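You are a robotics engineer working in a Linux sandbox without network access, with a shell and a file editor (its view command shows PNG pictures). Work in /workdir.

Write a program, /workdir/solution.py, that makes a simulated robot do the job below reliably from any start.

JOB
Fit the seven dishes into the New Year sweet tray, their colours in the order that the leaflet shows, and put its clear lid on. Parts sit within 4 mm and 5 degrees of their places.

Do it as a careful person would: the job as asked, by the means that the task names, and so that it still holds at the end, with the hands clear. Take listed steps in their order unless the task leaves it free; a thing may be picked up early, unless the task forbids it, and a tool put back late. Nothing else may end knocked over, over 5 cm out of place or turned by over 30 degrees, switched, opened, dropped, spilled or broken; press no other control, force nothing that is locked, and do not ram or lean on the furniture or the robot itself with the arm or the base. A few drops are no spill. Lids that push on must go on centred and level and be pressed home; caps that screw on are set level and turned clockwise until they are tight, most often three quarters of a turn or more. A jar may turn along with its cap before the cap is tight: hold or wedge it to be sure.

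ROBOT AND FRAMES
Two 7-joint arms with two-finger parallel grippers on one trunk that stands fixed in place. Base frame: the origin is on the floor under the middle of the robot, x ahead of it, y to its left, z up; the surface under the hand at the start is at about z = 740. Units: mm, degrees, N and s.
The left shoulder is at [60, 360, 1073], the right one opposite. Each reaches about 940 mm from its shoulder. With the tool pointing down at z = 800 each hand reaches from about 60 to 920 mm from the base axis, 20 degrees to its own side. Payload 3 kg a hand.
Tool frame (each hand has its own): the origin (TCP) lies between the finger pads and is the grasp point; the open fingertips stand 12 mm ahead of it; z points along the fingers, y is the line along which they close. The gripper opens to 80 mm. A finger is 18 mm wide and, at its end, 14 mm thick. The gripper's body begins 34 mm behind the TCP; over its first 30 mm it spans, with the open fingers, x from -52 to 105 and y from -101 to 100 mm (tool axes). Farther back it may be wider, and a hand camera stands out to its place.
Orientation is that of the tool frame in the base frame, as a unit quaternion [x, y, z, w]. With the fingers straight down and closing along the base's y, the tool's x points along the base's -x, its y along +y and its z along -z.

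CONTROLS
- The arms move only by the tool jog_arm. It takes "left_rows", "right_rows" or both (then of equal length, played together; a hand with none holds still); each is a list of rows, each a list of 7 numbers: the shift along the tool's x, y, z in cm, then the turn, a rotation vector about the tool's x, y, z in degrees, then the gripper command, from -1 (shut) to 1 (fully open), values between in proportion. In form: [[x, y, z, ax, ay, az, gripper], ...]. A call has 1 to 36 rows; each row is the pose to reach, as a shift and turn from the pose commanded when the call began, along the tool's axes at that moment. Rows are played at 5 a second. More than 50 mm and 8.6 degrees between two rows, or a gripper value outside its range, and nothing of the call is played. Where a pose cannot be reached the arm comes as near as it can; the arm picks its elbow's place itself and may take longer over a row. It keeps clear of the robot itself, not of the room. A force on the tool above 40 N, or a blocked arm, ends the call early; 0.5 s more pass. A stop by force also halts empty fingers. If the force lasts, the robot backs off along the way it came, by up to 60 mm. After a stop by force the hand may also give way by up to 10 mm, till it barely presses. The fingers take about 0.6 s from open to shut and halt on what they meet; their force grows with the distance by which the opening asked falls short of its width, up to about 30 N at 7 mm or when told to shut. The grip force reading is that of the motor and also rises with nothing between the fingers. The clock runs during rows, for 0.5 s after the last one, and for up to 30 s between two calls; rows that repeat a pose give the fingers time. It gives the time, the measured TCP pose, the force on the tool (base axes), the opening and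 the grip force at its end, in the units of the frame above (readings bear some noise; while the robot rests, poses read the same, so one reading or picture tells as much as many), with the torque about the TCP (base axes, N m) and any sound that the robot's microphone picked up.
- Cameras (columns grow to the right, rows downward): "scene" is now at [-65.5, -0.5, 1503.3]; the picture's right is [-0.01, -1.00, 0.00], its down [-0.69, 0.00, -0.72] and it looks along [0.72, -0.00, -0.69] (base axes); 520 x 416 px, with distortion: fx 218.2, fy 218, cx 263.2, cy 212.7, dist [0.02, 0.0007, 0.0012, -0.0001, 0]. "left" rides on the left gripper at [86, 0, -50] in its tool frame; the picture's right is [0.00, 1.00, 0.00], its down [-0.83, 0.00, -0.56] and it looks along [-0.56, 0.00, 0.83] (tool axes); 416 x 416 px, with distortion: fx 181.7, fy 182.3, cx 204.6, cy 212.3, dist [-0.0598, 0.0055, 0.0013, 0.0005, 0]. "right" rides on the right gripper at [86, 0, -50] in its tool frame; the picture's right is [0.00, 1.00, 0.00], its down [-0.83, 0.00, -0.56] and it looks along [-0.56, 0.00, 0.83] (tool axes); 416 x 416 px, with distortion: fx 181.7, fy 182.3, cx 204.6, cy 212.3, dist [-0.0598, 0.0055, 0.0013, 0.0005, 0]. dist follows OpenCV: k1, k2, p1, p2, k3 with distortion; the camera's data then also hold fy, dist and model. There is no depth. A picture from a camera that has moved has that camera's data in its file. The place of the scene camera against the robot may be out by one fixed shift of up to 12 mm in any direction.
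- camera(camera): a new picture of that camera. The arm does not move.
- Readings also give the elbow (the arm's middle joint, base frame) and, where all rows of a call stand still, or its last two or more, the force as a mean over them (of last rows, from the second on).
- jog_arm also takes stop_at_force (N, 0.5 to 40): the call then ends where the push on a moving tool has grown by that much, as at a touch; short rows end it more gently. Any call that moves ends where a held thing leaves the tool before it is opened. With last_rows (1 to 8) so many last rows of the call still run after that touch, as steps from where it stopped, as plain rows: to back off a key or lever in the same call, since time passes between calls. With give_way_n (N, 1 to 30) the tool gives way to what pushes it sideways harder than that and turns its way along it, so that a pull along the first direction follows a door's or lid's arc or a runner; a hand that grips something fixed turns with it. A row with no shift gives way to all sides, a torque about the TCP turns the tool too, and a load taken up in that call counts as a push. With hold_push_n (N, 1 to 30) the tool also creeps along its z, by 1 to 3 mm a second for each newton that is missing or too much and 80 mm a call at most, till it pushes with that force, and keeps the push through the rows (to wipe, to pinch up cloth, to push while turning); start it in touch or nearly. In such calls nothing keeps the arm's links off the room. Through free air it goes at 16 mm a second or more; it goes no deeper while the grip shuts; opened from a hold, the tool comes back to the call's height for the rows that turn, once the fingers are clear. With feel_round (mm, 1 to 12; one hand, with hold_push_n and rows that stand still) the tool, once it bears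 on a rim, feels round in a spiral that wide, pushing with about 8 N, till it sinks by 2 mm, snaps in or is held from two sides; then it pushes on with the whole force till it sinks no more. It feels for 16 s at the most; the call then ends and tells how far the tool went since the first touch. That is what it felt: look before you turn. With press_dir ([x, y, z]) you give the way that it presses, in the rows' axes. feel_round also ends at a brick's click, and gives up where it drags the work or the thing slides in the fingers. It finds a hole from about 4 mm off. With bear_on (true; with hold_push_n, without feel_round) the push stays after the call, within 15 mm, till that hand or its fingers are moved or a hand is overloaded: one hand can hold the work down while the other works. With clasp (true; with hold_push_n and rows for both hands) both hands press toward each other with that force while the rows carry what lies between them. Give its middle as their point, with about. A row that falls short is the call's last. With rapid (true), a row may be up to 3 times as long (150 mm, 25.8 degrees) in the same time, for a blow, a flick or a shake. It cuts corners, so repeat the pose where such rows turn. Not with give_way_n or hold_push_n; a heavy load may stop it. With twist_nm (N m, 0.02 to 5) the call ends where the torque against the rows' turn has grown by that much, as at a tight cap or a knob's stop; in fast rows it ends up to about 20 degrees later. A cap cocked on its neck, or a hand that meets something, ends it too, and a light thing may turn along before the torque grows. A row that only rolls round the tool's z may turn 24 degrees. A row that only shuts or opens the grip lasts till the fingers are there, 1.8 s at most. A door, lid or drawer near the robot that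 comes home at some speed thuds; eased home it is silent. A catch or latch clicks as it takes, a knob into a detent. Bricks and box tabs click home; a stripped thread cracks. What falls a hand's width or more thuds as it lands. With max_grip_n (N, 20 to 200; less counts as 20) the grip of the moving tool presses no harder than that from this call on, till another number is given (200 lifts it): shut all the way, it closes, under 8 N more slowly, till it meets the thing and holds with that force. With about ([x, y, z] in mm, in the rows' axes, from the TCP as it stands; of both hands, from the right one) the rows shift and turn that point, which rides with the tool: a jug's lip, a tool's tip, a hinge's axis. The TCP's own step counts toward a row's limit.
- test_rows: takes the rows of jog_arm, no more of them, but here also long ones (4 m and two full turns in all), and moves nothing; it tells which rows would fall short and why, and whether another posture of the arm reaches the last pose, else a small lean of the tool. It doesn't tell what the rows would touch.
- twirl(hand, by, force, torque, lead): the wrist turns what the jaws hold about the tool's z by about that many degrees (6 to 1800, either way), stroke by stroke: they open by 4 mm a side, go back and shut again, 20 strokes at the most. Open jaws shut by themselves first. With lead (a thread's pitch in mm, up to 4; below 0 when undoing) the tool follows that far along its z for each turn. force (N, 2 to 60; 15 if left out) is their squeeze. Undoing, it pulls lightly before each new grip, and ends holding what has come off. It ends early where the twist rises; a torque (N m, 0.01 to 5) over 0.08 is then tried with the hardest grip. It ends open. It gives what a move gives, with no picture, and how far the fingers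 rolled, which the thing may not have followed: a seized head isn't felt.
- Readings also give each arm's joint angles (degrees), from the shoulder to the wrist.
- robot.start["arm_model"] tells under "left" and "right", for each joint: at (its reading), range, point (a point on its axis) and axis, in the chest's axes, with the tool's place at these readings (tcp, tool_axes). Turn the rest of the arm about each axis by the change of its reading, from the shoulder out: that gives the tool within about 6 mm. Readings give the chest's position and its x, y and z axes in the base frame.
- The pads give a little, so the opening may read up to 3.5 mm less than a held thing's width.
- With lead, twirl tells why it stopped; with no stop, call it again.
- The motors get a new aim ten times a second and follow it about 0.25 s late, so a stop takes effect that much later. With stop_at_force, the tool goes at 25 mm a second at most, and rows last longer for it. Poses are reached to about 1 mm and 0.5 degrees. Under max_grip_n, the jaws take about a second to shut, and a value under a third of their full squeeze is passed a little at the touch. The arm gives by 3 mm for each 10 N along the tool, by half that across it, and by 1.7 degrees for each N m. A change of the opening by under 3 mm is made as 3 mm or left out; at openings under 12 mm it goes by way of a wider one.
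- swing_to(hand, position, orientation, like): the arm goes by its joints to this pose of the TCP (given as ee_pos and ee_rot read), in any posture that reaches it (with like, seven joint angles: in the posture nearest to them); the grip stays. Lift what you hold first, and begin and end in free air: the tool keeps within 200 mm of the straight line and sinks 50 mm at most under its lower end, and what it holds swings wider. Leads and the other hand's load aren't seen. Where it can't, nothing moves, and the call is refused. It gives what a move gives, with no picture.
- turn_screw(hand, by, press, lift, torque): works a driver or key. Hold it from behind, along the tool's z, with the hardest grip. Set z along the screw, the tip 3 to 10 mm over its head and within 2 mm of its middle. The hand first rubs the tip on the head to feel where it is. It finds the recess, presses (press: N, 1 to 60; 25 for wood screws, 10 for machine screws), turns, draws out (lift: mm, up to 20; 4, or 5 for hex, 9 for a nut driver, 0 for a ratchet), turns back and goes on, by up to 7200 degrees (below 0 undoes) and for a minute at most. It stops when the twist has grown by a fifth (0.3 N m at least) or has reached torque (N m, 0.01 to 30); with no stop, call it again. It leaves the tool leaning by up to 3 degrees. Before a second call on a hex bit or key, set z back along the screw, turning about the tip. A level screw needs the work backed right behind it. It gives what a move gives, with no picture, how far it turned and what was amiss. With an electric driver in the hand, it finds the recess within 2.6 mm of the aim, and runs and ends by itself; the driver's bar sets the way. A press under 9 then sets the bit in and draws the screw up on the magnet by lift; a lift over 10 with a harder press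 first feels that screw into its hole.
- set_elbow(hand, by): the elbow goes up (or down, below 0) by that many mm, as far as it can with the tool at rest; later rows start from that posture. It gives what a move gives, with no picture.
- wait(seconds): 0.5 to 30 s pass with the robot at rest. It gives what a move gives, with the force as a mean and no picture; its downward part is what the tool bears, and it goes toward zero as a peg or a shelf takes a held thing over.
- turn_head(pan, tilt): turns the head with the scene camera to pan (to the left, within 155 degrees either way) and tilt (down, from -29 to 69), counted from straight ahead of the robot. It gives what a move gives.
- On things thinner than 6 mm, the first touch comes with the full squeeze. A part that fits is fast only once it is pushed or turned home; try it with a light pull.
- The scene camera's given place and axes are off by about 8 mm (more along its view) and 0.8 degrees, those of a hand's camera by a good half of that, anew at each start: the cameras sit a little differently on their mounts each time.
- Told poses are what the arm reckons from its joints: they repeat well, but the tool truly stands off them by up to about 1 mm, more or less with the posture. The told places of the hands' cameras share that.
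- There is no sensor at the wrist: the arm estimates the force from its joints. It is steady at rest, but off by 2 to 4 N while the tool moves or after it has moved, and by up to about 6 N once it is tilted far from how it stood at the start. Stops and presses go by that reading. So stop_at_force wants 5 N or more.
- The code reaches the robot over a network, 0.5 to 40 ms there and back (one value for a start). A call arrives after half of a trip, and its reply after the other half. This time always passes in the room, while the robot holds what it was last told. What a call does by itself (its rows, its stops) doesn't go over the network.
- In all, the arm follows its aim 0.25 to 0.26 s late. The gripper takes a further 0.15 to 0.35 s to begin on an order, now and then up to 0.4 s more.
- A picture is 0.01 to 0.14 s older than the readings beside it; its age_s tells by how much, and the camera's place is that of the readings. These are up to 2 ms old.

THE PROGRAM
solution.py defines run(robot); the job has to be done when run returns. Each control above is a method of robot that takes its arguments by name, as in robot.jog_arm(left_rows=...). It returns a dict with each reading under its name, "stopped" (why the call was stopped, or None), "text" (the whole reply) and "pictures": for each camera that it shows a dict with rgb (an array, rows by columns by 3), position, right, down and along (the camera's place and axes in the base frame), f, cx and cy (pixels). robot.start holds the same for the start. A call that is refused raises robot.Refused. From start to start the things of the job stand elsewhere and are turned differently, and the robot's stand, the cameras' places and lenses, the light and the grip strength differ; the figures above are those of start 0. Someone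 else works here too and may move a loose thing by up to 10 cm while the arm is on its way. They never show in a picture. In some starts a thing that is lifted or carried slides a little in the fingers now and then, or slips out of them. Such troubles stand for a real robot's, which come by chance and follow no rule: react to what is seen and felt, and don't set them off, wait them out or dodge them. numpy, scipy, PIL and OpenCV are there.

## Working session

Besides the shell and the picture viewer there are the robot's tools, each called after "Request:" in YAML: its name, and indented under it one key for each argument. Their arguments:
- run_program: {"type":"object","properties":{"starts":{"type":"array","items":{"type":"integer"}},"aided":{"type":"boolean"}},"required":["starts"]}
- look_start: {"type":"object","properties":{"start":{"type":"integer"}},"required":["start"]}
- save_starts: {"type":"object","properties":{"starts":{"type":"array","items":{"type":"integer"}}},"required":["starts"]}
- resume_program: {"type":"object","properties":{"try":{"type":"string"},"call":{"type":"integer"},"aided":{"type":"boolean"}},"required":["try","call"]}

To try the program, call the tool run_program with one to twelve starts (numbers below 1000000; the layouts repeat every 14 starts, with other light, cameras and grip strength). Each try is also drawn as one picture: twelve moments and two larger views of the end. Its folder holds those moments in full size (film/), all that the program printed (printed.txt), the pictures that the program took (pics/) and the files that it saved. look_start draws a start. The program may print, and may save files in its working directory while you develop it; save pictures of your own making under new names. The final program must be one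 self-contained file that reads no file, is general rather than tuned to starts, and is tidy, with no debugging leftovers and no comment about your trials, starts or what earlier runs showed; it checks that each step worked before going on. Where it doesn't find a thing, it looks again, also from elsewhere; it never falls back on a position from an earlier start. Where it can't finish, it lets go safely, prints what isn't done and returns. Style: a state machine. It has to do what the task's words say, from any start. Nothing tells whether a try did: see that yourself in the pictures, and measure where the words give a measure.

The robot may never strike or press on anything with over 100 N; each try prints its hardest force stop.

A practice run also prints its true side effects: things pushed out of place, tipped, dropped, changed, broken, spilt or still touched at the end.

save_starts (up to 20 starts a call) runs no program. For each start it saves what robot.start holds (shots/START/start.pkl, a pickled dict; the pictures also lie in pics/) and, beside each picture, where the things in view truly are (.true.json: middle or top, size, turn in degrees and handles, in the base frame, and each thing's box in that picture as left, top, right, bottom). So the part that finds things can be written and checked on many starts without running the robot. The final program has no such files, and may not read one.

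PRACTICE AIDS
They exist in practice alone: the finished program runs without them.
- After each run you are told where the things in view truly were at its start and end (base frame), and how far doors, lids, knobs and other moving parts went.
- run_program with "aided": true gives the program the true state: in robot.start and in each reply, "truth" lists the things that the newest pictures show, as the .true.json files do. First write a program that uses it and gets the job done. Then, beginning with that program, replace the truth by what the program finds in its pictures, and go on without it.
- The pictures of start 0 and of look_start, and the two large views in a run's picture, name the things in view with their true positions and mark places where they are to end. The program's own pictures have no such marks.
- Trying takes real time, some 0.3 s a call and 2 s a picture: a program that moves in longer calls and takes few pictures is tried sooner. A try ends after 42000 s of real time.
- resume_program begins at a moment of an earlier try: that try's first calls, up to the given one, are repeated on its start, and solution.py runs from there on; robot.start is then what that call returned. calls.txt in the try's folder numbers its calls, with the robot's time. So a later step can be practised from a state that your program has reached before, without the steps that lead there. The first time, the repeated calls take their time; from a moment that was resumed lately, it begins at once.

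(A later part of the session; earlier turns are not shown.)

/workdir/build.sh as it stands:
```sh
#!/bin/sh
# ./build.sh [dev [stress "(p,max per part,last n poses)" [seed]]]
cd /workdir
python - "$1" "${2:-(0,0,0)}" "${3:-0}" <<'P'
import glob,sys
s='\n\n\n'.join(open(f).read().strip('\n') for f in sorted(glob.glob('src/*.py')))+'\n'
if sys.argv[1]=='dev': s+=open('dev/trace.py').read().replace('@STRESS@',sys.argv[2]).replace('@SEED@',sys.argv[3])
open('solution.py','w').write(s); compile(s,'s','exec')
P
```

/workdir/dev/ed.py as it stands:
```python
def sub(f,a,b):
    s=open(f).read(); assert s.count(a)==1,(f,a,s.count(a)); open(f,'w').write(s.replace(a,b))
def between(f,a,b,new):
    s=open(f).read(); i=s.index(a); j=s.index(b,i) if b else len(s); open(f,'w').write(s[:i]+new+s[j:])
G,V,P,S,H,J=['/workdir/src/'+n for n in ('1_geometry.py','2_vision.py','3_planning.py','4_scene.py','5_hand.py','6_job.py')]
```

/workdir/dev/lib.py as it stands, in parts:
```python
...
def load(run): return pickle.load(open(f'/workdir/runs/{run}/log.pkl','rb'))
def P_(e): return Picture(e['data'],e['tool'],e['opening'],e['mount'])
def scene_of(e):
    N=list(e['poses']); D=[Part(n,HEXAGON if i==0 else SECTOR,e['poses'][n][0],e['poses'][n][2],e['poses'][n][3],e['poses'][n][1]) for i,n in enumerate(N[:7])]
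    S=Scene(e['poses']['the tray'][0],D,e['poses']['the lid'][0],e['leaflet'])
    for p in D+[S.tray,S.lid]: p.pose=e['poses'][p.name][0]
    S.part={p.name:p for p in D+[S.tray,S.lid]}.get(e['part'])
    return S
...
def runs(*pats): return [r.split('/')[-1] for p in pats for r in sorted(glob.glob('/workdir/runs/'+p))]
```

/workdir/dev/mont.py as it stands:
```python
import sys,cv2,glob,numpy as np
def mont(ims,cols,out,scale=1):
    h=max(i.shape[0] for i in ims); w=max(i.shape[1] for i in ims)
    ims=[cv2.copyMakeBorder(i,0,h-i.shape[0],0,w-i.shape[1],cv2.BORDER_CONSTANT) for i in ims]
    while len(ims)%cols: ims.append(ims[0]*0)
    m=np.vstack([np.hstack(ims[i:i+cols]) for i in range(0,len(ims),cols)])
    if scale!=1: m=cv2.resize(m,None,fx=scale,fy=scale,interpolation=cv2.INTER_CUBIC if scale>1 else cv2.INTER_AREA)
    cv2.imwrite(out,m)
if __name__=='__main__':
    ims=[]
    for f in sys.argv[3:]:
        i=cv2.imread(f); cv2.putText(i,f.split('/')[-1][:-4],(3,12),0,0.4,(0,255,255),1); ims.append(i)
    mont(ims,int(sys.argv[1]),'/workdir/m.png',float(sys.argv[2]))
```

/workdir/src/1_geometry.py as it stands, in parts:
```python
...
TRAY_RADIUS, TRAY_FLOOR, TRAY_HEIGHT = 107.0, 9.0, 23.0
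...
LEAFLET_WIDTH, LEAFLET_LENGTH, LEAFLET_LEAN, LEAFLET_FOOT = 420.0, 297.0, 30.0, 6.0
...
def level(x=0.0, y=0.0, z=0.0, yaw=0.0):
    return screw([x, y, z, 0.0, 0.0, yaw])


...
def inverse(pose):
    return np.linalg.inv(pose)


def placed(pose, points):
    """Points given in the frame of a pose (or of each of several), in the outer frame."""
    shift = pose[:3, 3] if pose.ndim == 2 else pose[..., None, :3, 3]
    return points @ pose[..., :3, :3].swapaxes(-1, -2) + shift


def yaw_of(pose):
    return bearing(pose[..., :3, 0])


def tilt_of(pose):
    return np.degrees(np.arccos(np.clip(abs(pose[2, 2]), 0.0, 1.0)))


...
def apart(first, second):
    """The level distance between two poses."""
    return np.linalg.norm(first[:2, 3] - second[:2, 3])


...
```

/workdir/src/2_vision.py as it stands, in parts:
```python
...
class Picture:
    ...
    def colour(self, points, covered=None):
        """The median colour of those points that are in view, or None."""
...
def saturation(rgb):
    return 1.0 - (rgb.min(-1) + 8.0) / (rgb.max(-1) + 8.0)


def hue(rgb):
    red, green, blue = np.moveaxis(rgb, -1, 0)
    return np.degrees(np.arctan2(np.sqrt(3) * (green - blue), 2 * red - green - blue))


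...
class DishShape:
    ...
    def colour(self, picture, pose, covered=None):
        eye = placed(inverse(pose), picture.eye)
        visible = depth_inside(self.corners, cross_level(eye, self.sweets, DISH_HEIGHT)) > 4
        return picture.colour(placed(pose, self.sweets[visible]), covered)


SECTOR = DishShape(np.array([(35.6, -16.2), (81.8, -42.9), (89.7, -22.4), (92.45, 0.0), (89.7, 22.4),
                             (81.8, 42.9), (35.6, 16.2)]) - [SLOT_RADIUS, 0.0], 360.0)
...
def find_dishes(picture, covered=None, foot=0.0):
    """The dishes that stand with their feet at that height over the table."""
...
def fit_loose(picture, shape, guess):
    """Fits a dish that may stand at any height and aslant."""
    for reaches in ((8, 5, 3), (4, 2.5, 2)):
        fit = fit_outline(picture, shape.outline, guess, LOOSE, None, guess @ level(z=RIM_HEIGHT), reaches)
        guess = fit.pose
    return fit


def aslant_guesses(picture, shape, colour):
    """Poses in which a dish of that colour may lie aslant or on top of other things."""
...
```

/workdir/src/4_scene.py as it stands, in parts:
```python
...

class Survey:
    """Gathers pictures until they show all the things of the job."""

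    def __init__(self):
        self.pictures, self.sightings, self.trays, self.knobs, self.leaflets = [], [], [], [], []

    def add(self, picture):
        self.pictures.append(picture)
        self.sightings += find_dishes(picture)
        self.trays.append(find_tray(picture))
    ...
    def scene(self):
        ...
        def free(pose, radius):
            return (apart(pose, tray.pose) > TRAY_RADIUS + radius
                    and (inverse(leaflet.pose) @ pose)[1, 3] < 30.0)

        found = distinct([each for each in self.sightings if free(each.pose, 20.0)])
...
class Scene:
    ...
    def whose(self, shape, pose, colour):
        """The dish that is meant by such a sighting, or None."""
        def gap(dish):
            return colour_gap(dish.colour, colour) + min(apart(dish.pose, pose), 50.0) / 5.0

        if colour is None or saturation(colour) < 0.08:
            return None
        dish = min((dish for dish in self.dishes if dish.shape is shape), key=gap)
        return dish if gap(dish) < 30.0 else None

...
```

```bash
cd /workdir && cat dev/ed.py dev/lib.py dev/show.py dev/e9.py && cat runs/021_start5/trace.txt | tail -30
```

```text
def sub(f,a,b):
    s=open(f).read(); assert s.count(a)==1,(f,a,s.count(a)); open(f,'w').write(s.replace(a,b))
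def between(f,a,b,new):
    s=open(f).read(); i=s.index(a); j=s.index(b,i) if b else len(s); open(f,'w').write(s[:i]+new+s[j:])
G,V,P,S,H,J=['/workdir/src/'+n for n in ('1_geometry.py','2_vision.py','3_planning.py','4_scene.py','5_hand.py','6_job.py')]
import glob,sys,pickle,json,time
sys.path.insert(0,'/workdir/dev')
from mont import mont
for _f in sorted(glob.glob('/workdir/src/*.py')): exec(compile(open(_f).read(),_f,'exec'))
np.set_printoptions(suppress=True,linewidth=200,precision=2)
CAM=np.eye(4); CAM[:3,3]=[86,0,-50]; _a=np.radians(34.11); CAM[:3,:3]=np.array([[0,1,0],[-np.cos(_a),0,-np.sin(_a)],[-np.sin(_a),0,np.cos(_a)]]).T
def pic(r,side,mount=np.zeros(6),opening=80):
    d=r['pictures'][side]; T=np.eye(4); T[:3,:3]=np.array([d['right'],d['down'],d['along']]).T; T[:3,3]=d['position']
    return Picture(d,T@inverse(CAM),opening,mount)
def draw(p,items,k=2,mask=True,covered=None):
    im=cv2.resize(np.uint8(p.rgb[...,::-1]),None,fx=k,fy=k,interpolation=cv2.INTER_CUBIC)
    if mask:
        m=cv2.resize(np.uint8(p.gripper if covered is None else p.gripper|covered),None,fx=k,fy=k,interpolation=0); cv2.drawContours(im,cv2.findContours(m,cv2.RETR_LIST,1)[0],-1,(255,128,0),1)
    for outline,T in items:
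        u=p.project(placed(T,outline(placed(inverse(T),p.eye))[:,:3]))
        for x,y in u:
            x,y=int(round((x+.5)*k-.5)),int(round((y+.5)*k-.5))
            if 0<=x<im.shape[1] and 0<=y<im.shape[0]: im[y,x]=(0,255,0); im[y,x-1]=(0,255,0)
    return im
def load(run): return pickle.load(open(f'/workdir/runs/{run}/log.pkl','rb'))
def P_(e): return Picture(e['data'],e['tool'],e['opening'],e['mount'])
def scene_of(e):
    N=list(e['poses']); D=[Part(n,HEXAGON if i==0 else SECTOR,e['poses'][n][0],e['poses'][n][2],e['poses'][n][3],e['poses'][n][1]) for i,n in enumerate(N[:7])]
    S=Scene(e['poses']['the tray'][0],D,e['poses']['the lid'][0],e['leaflet'])
    for p in D+[S.tray,S.lid]: p.pose=e['poses'][p.name][0]
    S.part={p.name:p for p in D+[S.tray,S.lid]}.get(e['part'])
    return S
def drawfit(im,p,f,k):
    m=f.match; err=m.misses(p,f.pose); u=p.project(placed(f.pose,m.points))
    for (x,y),w,e in zip(u,m.weights,err):
        cv2.circle(im,(int(round((x+.5)*k-.5)),int(round((y+.5)*k-.5))),1,(0,255,0) if w>0 and abs(e)<.9 else (0,255,255) if w>0 else (255,0,255),-1)
    return im
NAME={'the middle dish':'tamarind dish','the right dish':'melon seed dish','the far right dish':'candied ginger dish','the far left dish':'sweet potato dish','the left dish':'candied kumquat dish','the near left dish':'winter melon dish','the near right dish':'candied coconut dish','the tray':'lacquer sweet tray','the lid':'clear tray lid'}
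def true_pose(e,name):
    t=e['truth'][NAME[name]]; return level(*t['centre'][:2],t['foot_top_z'][0],t['yaw'])
def runs(*pats): return [r.split('/')[-1] for p in pats for r in sorted(glob.glob('/workdir/runs/'+p))]
from lib import *
ims=[]
for a in sys.argv[1:]:
  run,n=a.split(':'); L=load(run)
  e=min(L,key=lambda e:abs(e['n']-int(n))); im=cv2.resize(np.uint8(np.array(e['data']['rgb'])[...,::-1]),None,fx=1.6,fy=1.6,interpolation=cv2.INTER_CUBIC); cv2.putText(im,'%s %d %s'%(run,e['n'],e['state']),(5,20),0,0.6,(255,255,0),2); ims.append(im)
c=min(len(ims),3) if len(ims)!=4 else 2
ims+= [ims[0]*0]*(-len(ims)%c)
cv2.imwrite('../m.png',np.vstack([np.hstack(ims[i:i+c]) for i in range(0,len(ims),c)]))
# experiment: side views of a tipped dish
class _J2(Job):
    pass
def run(robot):
    import pickle
    R=_Robot(robot); j=Job(R); j.now='exp'; j.use('left'); L=[]
    for h in j.hands.values(): h.mount=np.array(MOUNTS[h.side])
    point=np.array(POINT)
    for side in ('left','right'):
        j.use(side)
        for yaw in range(0,360,45):
            for dist,tilt in ((170,-15),):
                pose=viewing_pose(point,dist,yaw,tilt); pose=raised(pose,max(0,SAFE_HEIGHT-pose[2,3]))
                if np.isfinite(arm_strain(side,pose)) and j.travel(pose,80): j.hand.picture()
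    pickle.dump(_LOG,open('log.pkl','wb')); print(len(_LOG))
#113 carry>let_go w0.0 
#117 check>choose (830.9 -91.0 746.9 y6.5 t1.5) TRUE [832.0, -91.0] y6.0 t0 z749.0 tray(768.4 -97.2 740.0 y-113.6 t0.0) TRUE [768.0, -97.0] y-114.0 t0 z740.0 rel(-1.2 -0.8 -2.1 y0.1 t1.5) SEATED 
#119 choose>approach the left dish left STAGE tilt 30 m12/203 roll -101/-73 cost 3.4 goal (675.0 100.0 740.0 y-60.0 t0.0) 
#122 approach>grip (907.1 121.2 740.0 y-80.0 t0.0) TRUE [908.0, 121.0] y-80.0 t0 z740.0 J[14, 66, 1, 56, -25, 33, -137] 
     #127 jog 17 [703.6, 127.5, 830.3] F [1.3, 0.1, 0.2] w 0.0 FORCED DROP 
#127 carry>let_go w0.0 
#131 check>choose (717.2 102.6 740.0 y-64.9 t0.0) TRUE [718.0, 102.0] y-65.0 t0 z740.0 
#131 choose>approach the left dish left final tilt 15 m33/29 roll 109/-115 cost 0.9 goal (794.0 -38.6 749.0 y66.4 t0.0) 
#134 approach>grip (717.3 103.4 740.0 y-64.5 t0.0) TRUE [718.0, 102.0] y-65.0 t0 z740.0 J[33, 58, -24, 64, 33, 74, 38] 
     held: slip [ 0.5 -0.4 -0.9] [ 0.8 -0.4  0.8] sup 0.92
#141 align>lower (792.6 -38.2 793.5 y66.0 t1.0) TRUE [793.0, -39.0] y66.0 t0 z792.0 tray(768.7 -97.3 740.0 y-113.8 t0.0) TRUE [768.0, -97.0] y-114.0 t0 z740.0 rel(-0.3 2.1 44.5 y-0.2 t1.0) 
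     #144 jog 21 [791.8, -8.8, 786.0] F [0.0, 0.3, 0.2] w 2.3 stopped in row 21 (left hand): the force on the tool changed by as much as  
#144 seat>let_go (794.6 -38.6 750.5 y66.5 t0.2) J[21, 67, 9, 60, -16, 39, -161] 
#148 check>choose (794.6 -38.4 750.0 y67.3 t0.9) TRUE [795.0, -39.0] y67.0 t0 z749.0 tray(768.6 -97.1 740.0 y-113.9 t0.0) TRUE [768.0, -97.0] y-114.0 t0 z740.0 rel(0.2 -0.0 1.0 y1.1 t0.9) SEATED 
#148 choose>approach the near left dish left final tilt 15 m221/60 roll -128/-51 cost 0.4 goal (730.9 -45.4 749.0 y126.1 t0.0) 
#150 approach>grip (687.8 281.9 740.0 y75.8 t0.0) TRUE [688.0, 281.0] y76.0 t0 z740.0 J[-8, 28, 11, 122, -14, 16, -173] 
     #155 jog 21 [700.7, 16.0, 828.3] F [0.7, 1.1, -0.7] w 0.0 FORCED DROP 
#155 carry>let_go w0.0 
#159 check>search (726.1 -0.1 791.7 y119.0 t0.4) TRUE [697.0, 37.0] y-151.0 t90 z734.0 tray(768.6 -97.1 740.0 y-113.9 t0.0) TRUE [768.0, -97.0] y-114.0 t0 z740.0 rel(39.4 -22.8 42.7 y-7.1 t0.4) 
#162 search>choose (1028.4 -35.1 748.3 y-129.2 t17.6) TRUE [697.0, 37.0] y-151.0 t90 z734.0 
Traceback (most recent call last):
  File "solution.py", line 1717, in g
    try: nxt=f(s)
             ~^^^
  File "solution.py", line 1485, in choose
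    raise Failure(f"no grip takes {self.part.name} to its place")
<run_path>.Failure: no grip takes the near left dish to its place

#164 give_up>None  
RESULT FAILED worst [256.5 162. ] {'drop': 0, 'forced': 5, 'retry': 0, 'feel': 0, 'swing': 0, 'search': 1, 'aside': 0, 'nogrip': 0}
```

```bash
cd /workdir/dev && python - <<'E'
from ed import *
sub(S,'''class Survey:
''','''def before_leaflet(leaflet, pose):
    """Whether that is a place for a real thing, and not one of the leaflet's pictures."""
    return (inverse(leaflet) @ pose)[1, 3] < 30.0


class Survey:
''')
sub(S,'''            return (apart(pose, tray.pose) > TRAY_RADIUS + radius
                    and (inverse(leaflet.pose) @ pose)[1, 3] < 30.0)
''','''            return apart(pose, tray.pose) > TRAY_RADIUS + radius and before_leaflet(leaflet.pose, pose)
''')
sub(S,'''        if colour is None or saturation(colour) < 0.08:
''','''        if colour is None or saturation(colour) < 0.08 or not before_leaflet(self.leaflet, pose):
''')
E
python - <<'E'
import sys; sys.path.insert(0,'/workdir/dev')
from lib import *
for r in runs('020*','021*','019*'):
    L=load(r); e=[e for e in L if e['leaflet'] is not None][0]; S=scene_of(e)
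    print(r, np.array([(inverse(S.leaflet)@p.pose)[1,3] for p in S.dishes+[S.tray,S.lid]]).round(), S.leaflet[:2,3], (inverse(S.leaflet)@level(1028,-35,748))[1,3].round())
E
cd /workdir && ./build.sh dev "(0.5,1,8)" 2
```

```text
020_start16 [-343. -285. -166. -372. -162. -289. -368. -174. -128.] [ 980.56 -124.6 ] 38.0
020_start17 [-316. -230.  -79. -324. -114. -203. -343. -138.  -68.] [938.26  11.32] 89.0
020_start23 [-402. -374. -177. -379. -170. -326. -409. -200. -182.] [1014.27 -127.2 ] 13.0
020_start29 [-341. -313. -150. -303. -194. -352. -412. -215. -113.] [993.52 -70.99] 26.0
020_start30 [-341. -287. -167. -371. -162. -293. -367. -172. -125.] [ 982.03 -127.16] 36.0
020_start38 [-322. -291. -121. -340. -109. -353. -346. -172. -145.] [970.47  29.58] 60.0
020_start56 [-364. -284.  -47. -368. -142. -160. -352. -171. -150.] [956.44  -1.56] 70.0
020_start7 [-381. -312.    4. -386. -200. -128. -353. -156. -203.] [ 982.95 -161.75] 64.0
021_start28 [-361. -284.  -48. -366. -140. -160. -350. -170. -148.] [953.82  -2.67] 73.0
021_start37 [-402. -375. -176. -380. -170. -325. -411. -201. -183.] [1014.13 -126.68] 13.0
021_start5 [-393. -273. -154. -379.  -88. -309. -363. -184. -172.] [993.66   4.98] 35.0
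021_start8 [-424. -268.  -82. -405. -138. -225. -358. -188. -207.] [990.45 -60.5 ] 40.0
019_start14 [-363. -287.  -50. -368. -143. -162. -353. -172. -148.] [956.9   -1.84] 70.0
019_start15 [-339. -311. -153. -302. -196. -352. -412. -215. -111.] [993.76 -69.15] 26.0
019_start16 [-343. -285. -167. -370. -162. -290. -368. -174. -127.] [ 980.75 -124.51] 38.0
019_start17 [-317. -232.  -82. -324. -116. -204. -344. -141.  -68.] [939.53  11.84] 88.0
019_start18 [-434. -303. -113. -383. -185. -258. -374. -198. -230.] [1002.97  -31.54] 24.0
019_start20 [-405. -289.  -59. -380. -129. -255. -334. -182. -204.] [989.11 -90.86] 47.0
019_start21 [-381. -313.    4. -387. -201. -128. -354. -157. -203.] [ 983.68 -162.38] 63.0
019_start23 [-401. -375. -177. -379. -169. -327. -410. -201. -181.] [1014.46 -127.17] 13.0
```

```bash
cd /workdir/dev && python - <<'E'
from ed import *
between(S,'def before_leaflet','class Survey','''def off_leaflet(leaflet, pose):
    """Whether that is a place for a real thing, and not for one of the leaflet's pictures."""
    aside, behind, _ = placed(inverse(leaflet), pose[:3, 3])
    return behind < -15.0 or abs(aside) > LEAFLET_WIDTH / 2 + behind / 2


''')
s=open(S).read().replace('before_leaflet','off_leaflet'); open(S,'w').write(s)
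E
cd /workdir && ./build.sh dev "(0.5,1,8)" 2
```

```text
(no output)
```

Request:
run_program:
  starts: [49,50,52,65,73,3]
  aided: true

```text
start 49: the program ran to its end; ended at 572 s after 288 calls; force stops 0; side effects: none; picture: runs/023_start49/film.png
truly, at the start (base frame, mm): lacquer sweet tray middle [812.0, -84.0, 751.0], turned -92.0 degrees; melon seed dish middle [620.0, 142.0, 756.0], turned -88.0 degrees; candied ginger dish middle [924.0, 252.0, 756.0], turned 70.0 degrees; sweet potato dish middle [598.0, -198.0, 756.0], turned -174.0 degrees; candied kumquat dish middle [734.0, 133.0, 756.0], turned -77.0 degrees; winter melon dish middle [786.0, 278.0, 756.0], turned 75.0 degrees; candied coconut dish middle [609.0, -56.0, 756.0], turned -6.0 degrees; tamarind dish middle [622.0, -318.0, 756.0], turned -65.0 degrees; clear tray lid middle [808.0, -358.0, 773.0], turned -79.0 degrees
truly, at the end (base frame, mm): lacquer sweet tray middle [772.0, -93.0, 751.0], turned -111.0 degrees; melon seed dish middle [750.0, -153.0, 765.0], turned -111.0 degrees; candied ginger dish middle [812.0, -144.0, 765.0], turned -51.0 degrees; sweet potato dish middle [835.0, -84.0, 765.0], turned 9.0 degrees; candied kumquat dish middle [795.0, -33.0, 765.0], turned 69.0 degrees; winter melon dish middle [732.0, -44.0, 765.0], turned 129.0 degrees; candied coconut dish middle [709.0, -103.0, 765.0], turned -172.0 degrees; tamarind dish middle [771.0, -93.0, 765.0], turned -50.0 degrees; clear tray lid middle [772.0, -94.0, 782.0], turned -70.0 degrees
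The seven dishes sit in the tray in the leaflet's order, and the lid is on.
RESULT OK worst [1.3 1. ] {'drop': 2, 'forced': 5, 'retry': 0, 'feel': 0, 'swing': 0, 'search': 1, 'aside': 0, 'nogrip': 0} cpu 65

start 50: the program ran to its end; ended at 469 s after 238 calls; force stops 0; side effects: none; picture: runs/023_start50/film.png
truly, at the start (base frame, mm): lacquer sweet tray middle [799.0, -45.0, 751.0], turned -92.0 degrees; melon seed dish middle [697.0, 161.0, 756.0], turned -83.0 degrees; candied ginger dish middle [872.0, 270.0, 756.0], turned 81.0 degrees; sweet potato dish middle [600.0, -192.0, 756.0], turned -153.0 degrees; candied kumquat dish middle [831.0, 141.0, 756.0], turned -126.0 degrees; winter melon dish middle [727.0, 279.0, 756.0], turned 114.0 degrees; candied coconut dish middle [623.0, 16.0, 756.0], turned 4.0 degrees; tamarind dish middle [600.0, -375.0, 756.0], turned -84.0 degrees; clear tray lid middle [815.0, -337.0, 773.0], turned -96.0 degrees
truly, at the end (base frame, mm): lacquer sweet tray middle [757.0, -57.0, 751.0], turned -72.0 degrees; melon seed dish middle [778.0, -118.0, 765.0], turned -71.0 degrees; candied ginger dish middle [820.0, -68.0, 765.0], turned -12.0 degrees; sweet potato dish middle [801.0, -9.0, 765.0], turned 48.0 degrees; candied kumquat dish middle [738.0, 4.0, 765.0], turned 108.0 degrees; winter melon dish middle [656.0, 27.0, 770.0], turned -132.0 degrees; candied coconut dish middle [599.0, 73.0, 756.0], turned 6.0 degrees; tamarind dish middle [757.0, -58.0, 765.0], turned -71.0 degrees; clear tray lid middle [815.0, -337.0, 773.0], turned -96.0 degrees
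Stopped: can't find the near left dish
Not in place: the near left dish, the near right dish, the lid.
RESULT FAILED worst [285.9 138. ] {'drop': 0, 'forced': 3, 'retry': 0, 'feel': 2, 'swing': 0, 'search': 0, 'aside': 0, 'nogrip': 0} cpu 49

start 52: the program ran to its end; ended at 558 s after 281 calls; force stops 0; side effects: none; picture: runs/023_start52/film.png
truly, at the start (base frame, mm): lacquer sweet tray middle [794.0, -94.0, 751.0], turned -93.0 degrees; melon seed dish middle [685.0, 161.0, 756.0], turned -79.0 degrees; candied ginger dish middle [858.0, 246.0, 756.0], turned 87.0 degrees; sweet potato dish middle [622.0, -250.0, 756.0], turned -171.0 degrees; candied kumquat dish middle [862.0, 103.0, 756.0], turned -90.0 degrees; winter melon dish middle [626.0, 278.0, 756.0], turned 107.0 degrees; candied coconut dish middle [624.0, -3.0, 756.0], turned -10.0 degrees; tamarind dish middle [634.0, -400.0, 756.0], turned -61.0 degrees; clear tray lid middle [814.0, -337.0, 773.0], turned -85.0 degrees
truly, at the end (base frame, mm): lacquer sweet tray middle [751.0, -83.0, 751.0], turned -112.0 degrees; melon seed dish middle [728.0, -143.0, 765.0], turned -111.0 degrees; candied ginger dish middle [792.0, -133.0, 765.0], turned -51.0 degrees; sweet potato dish middle [814.0, -72.0, 765.0], turned 9.0 degrees; candied kumquat dish middle [774.0, -24.0, 765.0], turned 69.0 degrees; winter melon dish middle [710.0, -33.0, 765.0], turned 128.0 degrees; candied coconut dish middle [688.0, -93.0, 765.0], turned -172.0 degrees; tamarind dish middle [750.0, -83.0, 765.0], turned -52.0 degrees; clear tray lid middle [750.0, -83.0, 782.0], turned -81.0 degrees
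The seven dishes sit in the tray in the leaflet's order, and the lid is on.
RESULT OK worst [2.1 1. ] {'drop': 0, 'forced': 7, 'retry': 0, 'feel': 0, 'swing': 0, 'search': 1, 'aside': 0, 'nogrip': 1} cpu 60

start 65: the program ran to its end; ended at 469 s after 228 calls; force stops 0; side effects: none; picture: runs/023_start65/film.png
truly, at the start (base frame, mm): lacquer sweet tray middle [814.0, -71.0, 751.0], turned -82.0 degrees; melon seed dish middle [643.0, 151.0, 756.0], turned -87.0 degrees; candied ginger dish middle [842.0, 289.0, 756.0], turned 87.0 degrees; sweet potato dish middle [636.0, -133.0, 756.0], turned -167.0 degrees; candied kumquat dish middle [847.0, 195.0, 756.0], turned -115.0 degrees; winter melon dish middle [692.0, 294.0, 756.0], turned 128.0 degrees; candied coconut dish middle [606.0, 13.0, 756.0], turned 4.0 degrees; tamarind dish middle [612.0, -354.0, 756.0], turned -62.0 degrees; clear tray lid middle [833.0, -378.0, 773.0], turned -87.0 degrees
truly, at the end (base frame, mm): lacquer sweet tray middle [772.0, -72.0, 751.0], turned -60.0 degrees; melon seed dish middle [804.0, -126.0, 765.0], turned -60.0 degrees; candied ginger dish middle [836.0, -71.0, 765.0], turned 0.0 degrees; sweet potato dish middle [805.0, -17.0, 765.0], turned 61.0 degrees; candied kumquat dish middle [740.0, -15.0, 765.0], turned 120.0 degrees; winter melon dish middle [708.0, -70.0, 765.0], turned 180.0 degrees; candied coconut dish middle [740.0, -127.0, 765.0], turned -120.0 degrees; tamarind dish middle [773.0, -71.0, 765.0], turned -60.0 degrees; clear tray lid middle [774.0, -70.0, 782.0], turned -87.0 degrees
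The seven dishes sit in the tray in the leaflet's order, and the lid is on.
RESULT OK worst [2.8 1. ] {'drop': 0, 'forced': 2, 'retry': 0, 'feel': 0, 'swing': 0, 'search': 0, 'aside': 0, 'nogrip': 0} cpu 39

start 73: the program ran to its end; ended at 331 s after 153 calls; force stops 0; side effects: none; picture: runs/023_start73/film.png
truly, at the start (base frame, mm): lacquer sweet tray middle [799.0, -49.0, 751.0], turned -85.0 degrees; melon seed dish middle [706.0, 146.0, 756.0], turned -81.0 degrees; candied ginger dish middle [855.0, 266.0, 756.0], turned 80.0 degrees; sweet potato dish middle [617.0, -220.0, 756.0], turned 176.0 degrees; candied kumquat dish middle [821.0, 137.0, 756.0], turned -99.0 degrees; winter melon dish middle [733.0, 287.0, 756.0], turned 91.0 degrees; candied coconut dish middle [596.0, 13.0, 756.0], turned 4.0 degrees; tamarind dish middle [626.0, -345.0, 756.0], turned -68.0 degrees; clear tray lid middle [876.0, -361.0, 773.0], turned -55.0 degrees
truly, at the end (base frame, mm): lacquer sweet tray middle [758.0, -56.0, 751.0], turned -64.0 degrees; melon seed dish middle [787.0, -114.0, 765.0], turned -64.0 degrees; candied ginger dish middle [822.0, -61.0, 765.0], turned -5.0 degrees; sweet potato dish middle [794.0, -4.0, 765.0], turned 56.0 degrees; candied kumquat dish middle [734.0, 15.0, 775.0], turned 114.0 degrees; winter melon dish middle [733.0, 287.0, 756.0], turned 91.0 degrees; candied coconut dish middle [596.0, 13.0, 756.0], turned 4.0 degrees; tamarind dish middle [758.0, -57.0, 765.0], turned -64.0 degrees; clear tray lid middle [876.0, -361.0, 773.0], turned -55.0 degrees
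Stopped: no grip takes the left dish to its place
Not in place: the left dish, the near left dish, the near right dish, the lid.
RESULT FAILED worst [340.8 128. ] {'drop': 0, 'forced': 2, 'retry': 0, 'feel': 0, 'swing': 0, 'search': 0, 'aside': 0, 'nogrip': 0} cpu 35

start 3: the program ran to its end; ended at 550 s after 270 calls; force stops 0; side effects: none; picture: runs/023_start3/film.png
truly, at the start (base frame, mm): lacquer sweet tray middle [799.0, -49.0, 751.0], turned -85.0 degrees; melon seed dish middle [706.0, 146.0, 756.0], turned -81.0 degrees; candied ginger dish middle [855.0, 266.0, 756.0], turned 81.0 degrees; sweet potato dish middle [617.0, -219.0, 756.0], turned 176.0 degrees; candied kumquat dish middle [821.0, 137.0, 756.0], turned -99.0 degrees; winter melon dish middle [733.0, 287.0, 756.0], turned 91.0 degrees; candied coconut dish middle [596.0, 13.0, 756.0], turned 4.0 degrees; tamarind dish middle [626.0, -344.0, 756.0], turned -68.0 degrees; clear tray lid middle [876.0, -361.0, 773.0], turned -54.0 degrees
truly, at the end (base frame, mm): lacquer sweet tray middle [759.0, -51.0, 751.0], turned -65.0 degrees; melon seed dish middle [787.0, -108.0, 765.0], turned -65.0 degrees; candied ginger dish middle [823.0, -57.0, 765.0], turned -5.0 degrees; sweet potato dish middle [797.0, 1.0, 765.0], turned 55.0 degrees; candied kumquat dish middle [733.0, 8.0, 765.0], turned 115.0 degrees; winter melon dish middle [697.0, -46.0, 765.0], turned 175.0 degrees; candied coconut dish middle [724.0, -103.0, 765.0], turned -125.0 degrees; tamarind dish middle [760.0, -52.0, 765.0], turned -65.0 degrees; clear tray lid middle [760.0, -51.0, 782.0], turned -60.0 degrees
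The seven dishes sit in the tray in the leaflet's order, and the lid is on.
RESULT OK worst [1.8 0. ] {'drop': 0, 'forced': 6, 'retry': 0, 'feel': 0, 'swing': 0, 'search': 0, 'aside': 1, 'nogrip': 0} cpu 57
```

```bash
cd /workdir && tail -22 runs/023_start50/trace.txt | cut -c1-330; echo; tail -22 runs/023_start73/trace.txt | cut -c1-330
```

```text
#176 choose>approach the left dish left final tilt 15 m152/94 roll -82/-73 cost 0.2 goal (737.0 4.3 749.0 y107.8 t0.0) 
#179 approach>grip (734.5 145.6 740.0 y110.1 t0.0) TRUE [736.0, 146.0] y110.0 t0 z740.0 J[10, 37, 8, 104, -29, 32, -113] 
     held: slip [ 1.2 -0.2 -1.3] [-0.5 -0.4  0.7] sup 0.68
#185 align>lower (737.1 3.7 795.7 y106.8 t0.9) TRUE [739.0, 4.0] y107.0 t1 z794.0 tray(756.3 -57.3 740.0 y-72.0 t0.0) TRUE [757.0, -57.0] y-72.0 t0 z740.0 rel(-0.0 -0.6 46.7 y-1.2 t0.9) 
     #188 jog 21 [714.0, 23.7, 784.9] F [-1.0, 0.8, -0.1] w 2.7 stopped in row 21 (left hand): the force on the tool changed by as much as  
#188 seat>let_go (736.5 3.3 750.1 y108.1 t0.0) J[23, 52, 7, 85, -30, 38, -104] 
#192 check>choose (736.6 2.9 749.5 y108.1 t1.5) TRUE [738.0, 4.0] y108.0 t0 z749.0 tray(756.6 -57.1 740.0 y-72.2 t0.0) TRUE [757.0, -57.0] y-72.0 t0 z740.0 rel(-0.7 0.8 0.5 y0.3 t1.5) SEATED 
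#192 choose>approach the near left dish left final tilt 15 m178/65 roll -104/-22 cost 0.4 goal (694.1 -43.6 749.0 y167.8 t0.0) 
#194 approach>grip (725.4 278.6 740.0 y114.1 t0.0) TRUE [727.0, 279.0] y114.0 t0 z740.0 J[-8, 34, 12, 111, -29, 24, -136] 
     #199 jog 21 [660.2, 41.7, 830.9] F [-0.1, 0.7, -0.4] w 0.0 FORCED DROP 
#199 carry>let_go w0.0 
#203 check>search (685.1 28.0 794.4 y167.9 t0.3) TRUE [656.0, 27.0] y-132.0 t90 z734.0 tray(756.6 -57.1 740.0 y-72.2 t0.0) TRUE [757.0, -57.0] y-72.0 t0 z740.0 rel(23.8 -68.1 45.4 y0.1 t0.3) 
Traceback (most recent call last):
  File "solution.py", line 1751, in g
    try: nxt=f(s)
             ~^^^
  File "solution.py", line 1489, in search
    raise Failure(f"can't find {self.part.name}")
<run_path>.Failure: can't find the near left dish

#237 give_up>None  
RESULT FAILED worst [285.9 138. ] {'drop': 0, 'forced': 3, 'retry': 0, 'feel': 2, 'swing': 0, 'search': 0, 'aside': 0, 'nogrip': 0}

#116 check>choose (822.3 -61.0 748.3 y-4.4 t0.4) TRUE [822.0, -61.0] y-5.0 t0 z749.0 tray(758.6 -57.1 740.0 y-64.0 t0.0) TRUE [758.0, -56.0] y-64.0 t0 z740.0 rel(-0.2 0.5 -0.7 y-0.4 t0.4) SEATED 
#116 choose>approach the far left dish right final tilt 30 m257/18 roll -155/70 cost 2.0 goal (794.3 -4.0 749.0 y56.0 t0.0) 
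#120 approach>grip (617.5 -218.5 740.0 y176.6 t0.0) TRUE [617.0, -220.0] y176.0 t0 z740.0 J[10, 22, -3, 126, 51, 41, 52] 
     held: slip [-1.  -0.2  0.2] [-0.1 -1.   0.4] sup 0.86
#128 align>lower (792.9 -3.0 792.7 y55.9 t1.0) TRUE [793.0, -3.0] y56.0 t1 z793.0 tray(759.3 -57.5 740.0 y-64.1 t0.0) TRUE [758.0, -56.0] y-64.0 t0 z740.0 rel(0.0 2.7 43.7 y-0.0 t1.0) 
#132 seat>let_go (794.8 -4.1 748.7 y55.9 t0.3) J[26, 72, 10, 50, -48, 49, -95] 
#136 check>choose (793.7 -5.0 748.0 y56.3 t2.4) TRUE [794.0, -4.0] y56.0 t0 z749.0 tray(759.3 -57.6 740.0 y-64.0 t0.0) TRUE [758.0, -56.0] y-64.0 t0 z740.0 rel(-1.2 1.0 -1.0 y0.3 t2.4) SEATED 
#138 choose>approach the left dish left final tilt 15 m41/40 roll -109/115 cost 0.8 goal (731.3 -0.0 749.0 y116.0 t0.0) 
#141 approach>grip (821.5 138.8 740.0 y-99.5 t0.0) TRUE [821.0, 137.0] y-99.0 t0 z740.0 J[4, 59, 22, 68, -32, 44, -147] 
     #147 jog 25 [713.1, 44.8, 830.2] F [-2.3, 0.0, -1.6] w 0.0 FORCED DROP 
#147 carry>let_go w0.0 
#151 check>choose (760.8 -57.8 748.8 y-4.0 t1.6) TRUE [734.0, 15.0] y114.0 t22 z747.0 tray(759.4 -56.4 740.0 y-64.7 t0.0) TRUE [758.0, -56.0] y-64.0 t0 z740.0 rel(-65.9 -0.7 -0.2 y-119.3 t1.6) 
Traceback (most recent call last):
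  File "solution.py", line 1751, in g
    try: nxt=f(s)
             ~^^^
  File "solution.py", line 1519, in choose
    raise Failure(f"no grip takes {self.part.name} to its place")
<run_path>.Failure: no grip takes the left dish to its place

#152 give_up>None  
RESULT FAILED worst [340.8 128. ] {'drop': 0, 'forced': 2, 'retry': 0, 'feel': 0, 'swing': 0, 'search': 0, 'aside': 0, 'nogrip': 0}
```

```bash
cd /workdir/dev && python show.py 023_start73:151 023_start50:203 023_start50:206 023_start50:208
```

```text
(no output)
```

View /workdir/m.png

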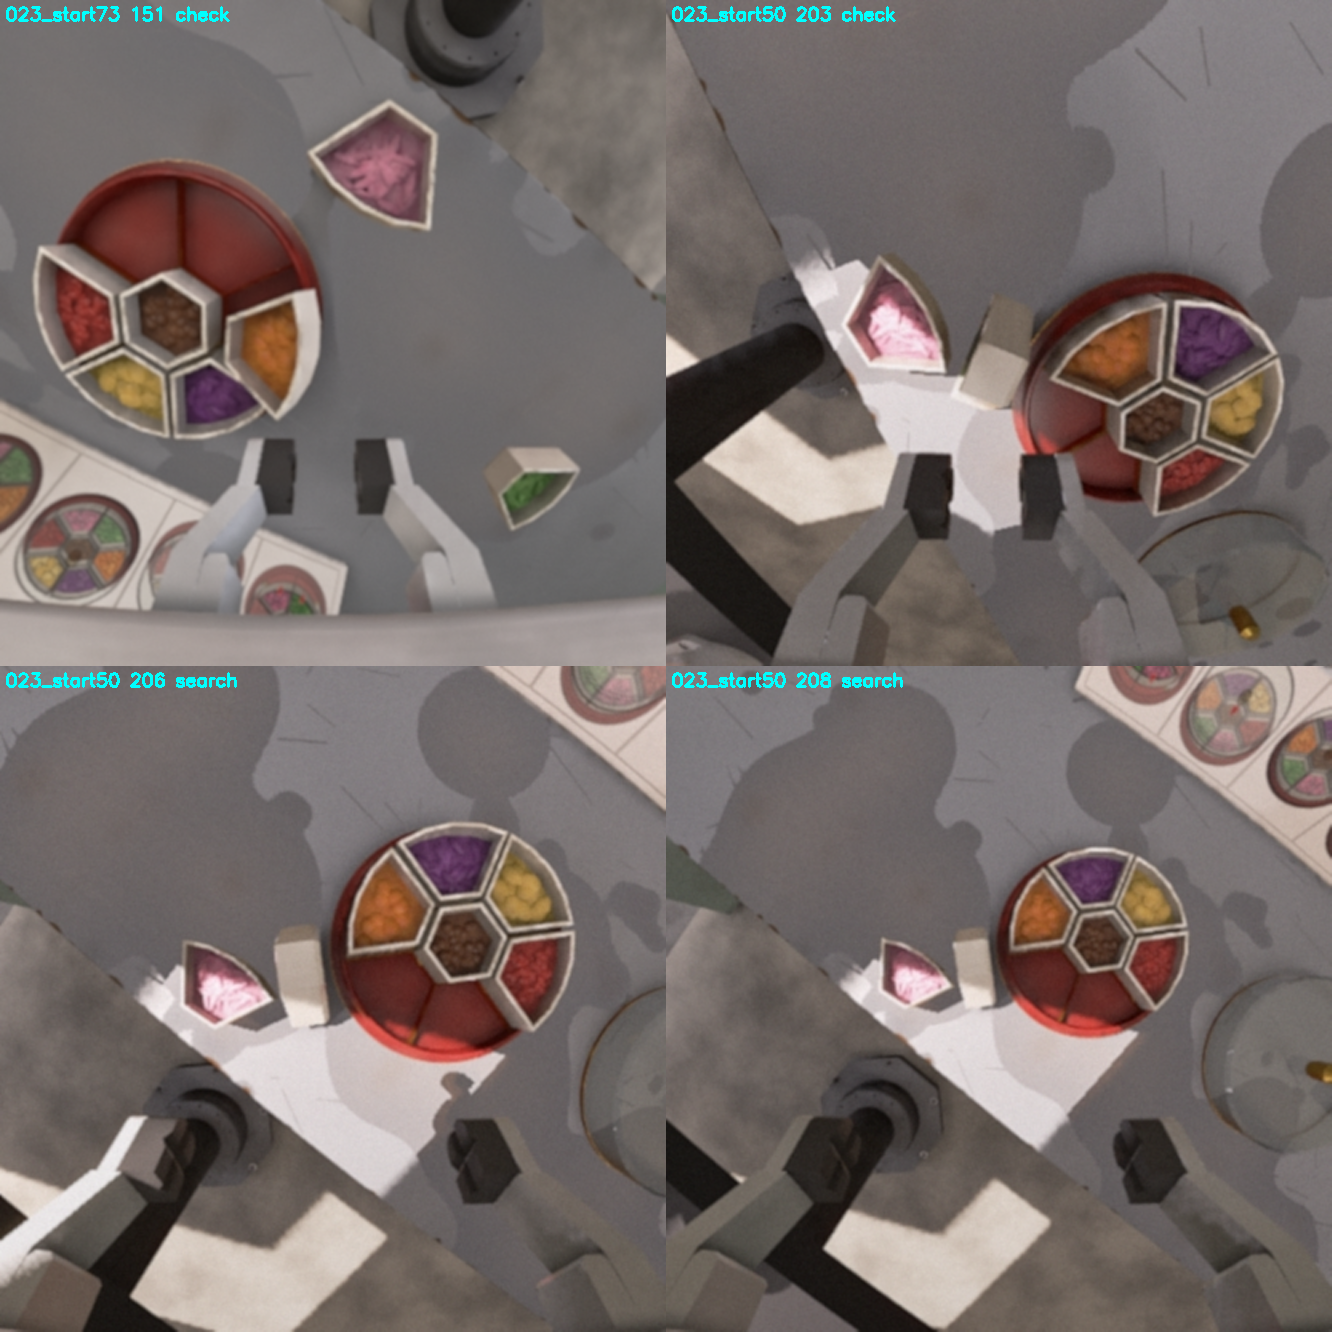

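```bash
cd /workdir/dev && cat > t21.py <<'E'
from lib import *
L=load('023_start73'); e=[e for e in L if e['n']==151][0]; S=scene_of(e); p=P_(e); d=S.part
f_=lambda P:'(%.1f %.1f %.1f y%.1f t%.1f)'%(*P[:3,3],yaw_of(P),tilt_of(P))
print(f_(d.pose), hue(d.colour), saturation(d.colour), [(x.name,round(float(hue(x.colour))),round(float(saturation(x.colour)),2)) for x in S.dishes])
for s in find_dishes(p): print('sight',s.shape is SECTOR,f_(s.pose),s.quality,hue(s.colour),saturation(s.colour))
for g in [d.pose]+aslant_guesses(p,d.shape,d.colour):
    f=fit_loose(p,d.shape,g); c=d.shape.colour(p,f.pose)
    print(f_(g),'->',f_(f.pose),'%.2f %.2f'%(f.support,f.match.share_in_view),c is not None and (round(float(hue(c))),round(float(saturation(c)),2)))
E
python t21.py; grep -n "left the tool" -B3 ../runs/023_start49/trace.txt | cut -c1-200
```

```text
(732.5 23.5 793.9 y115.8 t0.3) 28.93361503915454 0.6992384 [('the middle dish', 21, 0.45), ('the right dish', 5, 0.66), ('the far right dish', 46, 0.53), ('the far left dish', -62, 0.36), ('the left dish', 29, 0.7), ('the near left dish', 97, 0.4), ('the near right dish', -16, 0.31)]
sight True (596.2 14.0 739.5 y3.5 t0.0) 0.9961746037006378 -14.03370189408009 0.30819595
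sight False (759.5 -57.6 748.9 y56.2 t0.0) 0.9145744144916534 21.65969805196961 0.45965654
sight True (825.0 -61.9 748.6 y-4.4 t0.0) 0.9038000106811523 43.05584409376514 0.5316719
sight True (734.4 288.9 739.1 y90.6 t0.0) 0.8504012557012695 97.29895375917198 0.38931507
sight True (788.9 -115.2 749.0 y-63.9 t0.0) 0.8327586650848389 3.966736726456825 0.60794574
sight True (798.5 -4.4 746.8 y55.1 t0.0) 0.7758943797754391 -61.701790608440895 0.38677007
(732.5 23.5 793.9 y115.8 t0.3) -> (732.3 25.9 787.7 y115.2 t7.1) 0.19 0.89 (17, 0.46)
(829.8 -63.7 745.9 y-9.2 t17.0) -> (816.8 -55.7 757.7 y-3.2 t7.5) 0.94 1.00 (43, 0.51)
(792.1 -50.0 780.5 y0.0 t0.0) -> (793.5 -50.7 778.3 y-4.7 t1.7) 0.92 1.00 (43, 0.52)
(831.9 -58.7 745.9 y-1.1 t17.0) -> (837.8 -63.2 740.9 y-2.6 t18.1) 0.74 1.00 (43, 0.51)
(806.1 -62.1 763.9 y-19.2 t17.0) -> (815.5 -62.1 758.3 y-14.9 t11.6) 0.63 1.00 (43, 0.51)
(785.5 -61.2 756.2 y117.8 t51.0) -> (784.6 -64.1 755.2 y117.7 t50.7) 0.55 1.00 (21, 0.44)
(785.5 -61.2 756.2 y126.9 t51.0) -> (784.9 -64.8 755.4 y116.5 t51.0) 0.54 1.00 (22, 0.44)
(758.9 -57.0 744.5 y-10.0 t0.0) -> (760.8 -57.8 748.8 y-4.0 t1.6) 0.66 1.00 (21, 0.44)
(746.8 -57.5 763.9 y110.4 t17.0) -> (747.6 -61.3 763.8 y107.2 t17.6) 0.55 1.00 (22, 0.44)
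(832.2 -73.4 749.9 y-14.9 t34.0) -> (822.4 -58.5 752.9 y-4.7 t10.4) 0.86 1.00 (44, 0.51)
(829.8 -63.7 745.9 y1.1 t17.0) -> (816.8 -55.7 757.7 y-3.2 t7.5) 0.94 1.00 (43, 0.51)
(829.8 -63.7 745.9 y-19.6 t17.0) -> (818.4 -63.4 755.8 y-15.0 t12.5) 0.62 1.00 (43, 0.51)
(787.6 -52.9 781.9 y-21.3 t17.0) -> (791.1 -49.7 780.8 y-11.8 t11.1) 0.69 1.00 (43, 0.53)
(842.1 -61.2 756.2 y0.0 t51.0) -> (852.7 -70.0 759.7 y17.1 t69.5) 0.76 1.00 (41, 0.49)
(757.2 -63.7 745.9 y120.0 t17.0) -> (745.1 -55.2 767.6 y114.7 t18.8) 0.52 1.00 (21, 0.45)
29-#91 check>choose (771.2 -94.3 750.1 y70.3 t0.4) TRUE [771.0, -93.0] y-50.0 t0 z749.0 tray(770.9 -93.9 740.0 y-110.6 t0.0) TRUE [772.0, -93.0] y-111.0 t0 z740.0 rel(0.3 0.5 1.1 y-179.1 t0.4) SEATED 
30-#91 choose>approach the right dish right final tilt 15 m108/143 roll 79/82 cost 0.3 goal (748.4 -153.8 749.0 y-110.6 t0.0) 
31-#93 approach>grip (618.8 141.8 740.0 y-88.1 t0.0) TRUE [620.0, 142.0] y-88.0 t0 z740.0 J[28, 44, 17, 91, -37, 40, -108] 
32:     #97 jog 6 [605.1, 114.4, 817.4] F [-2.0, 2.5, 0.1] w 0.0 stopped in row 4 (right hand): the held thing left the tool; the commanded  
--
51-#143 check>choose (662.6 31.2 740.0 y-39.9 t0.0) TRUE [662.0, 31.0] y-39.0 t0 z740.0 
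52-#144 choose>approach the far right dish right final tilt 20 m106/52 roll 80/87 cost 0.3 goal (811.5 -143.0 749.0 y-50.6 t0.0) 
53-#147 approach>grip (663.8 33.1 745.4 y-40.3 t5.1) TRUE [662.0, 31.0] y-39.0 t0 z740.0 J[22, 45, 17, 90, -44, 39, -104] 
54:     #151 jog 6 [664.3, 58.7, 827.0] F [0.3, 2.1, -3.0] w 0.0 stopped in row 5 (right hand): the held thing left the tool; the commanded  
```

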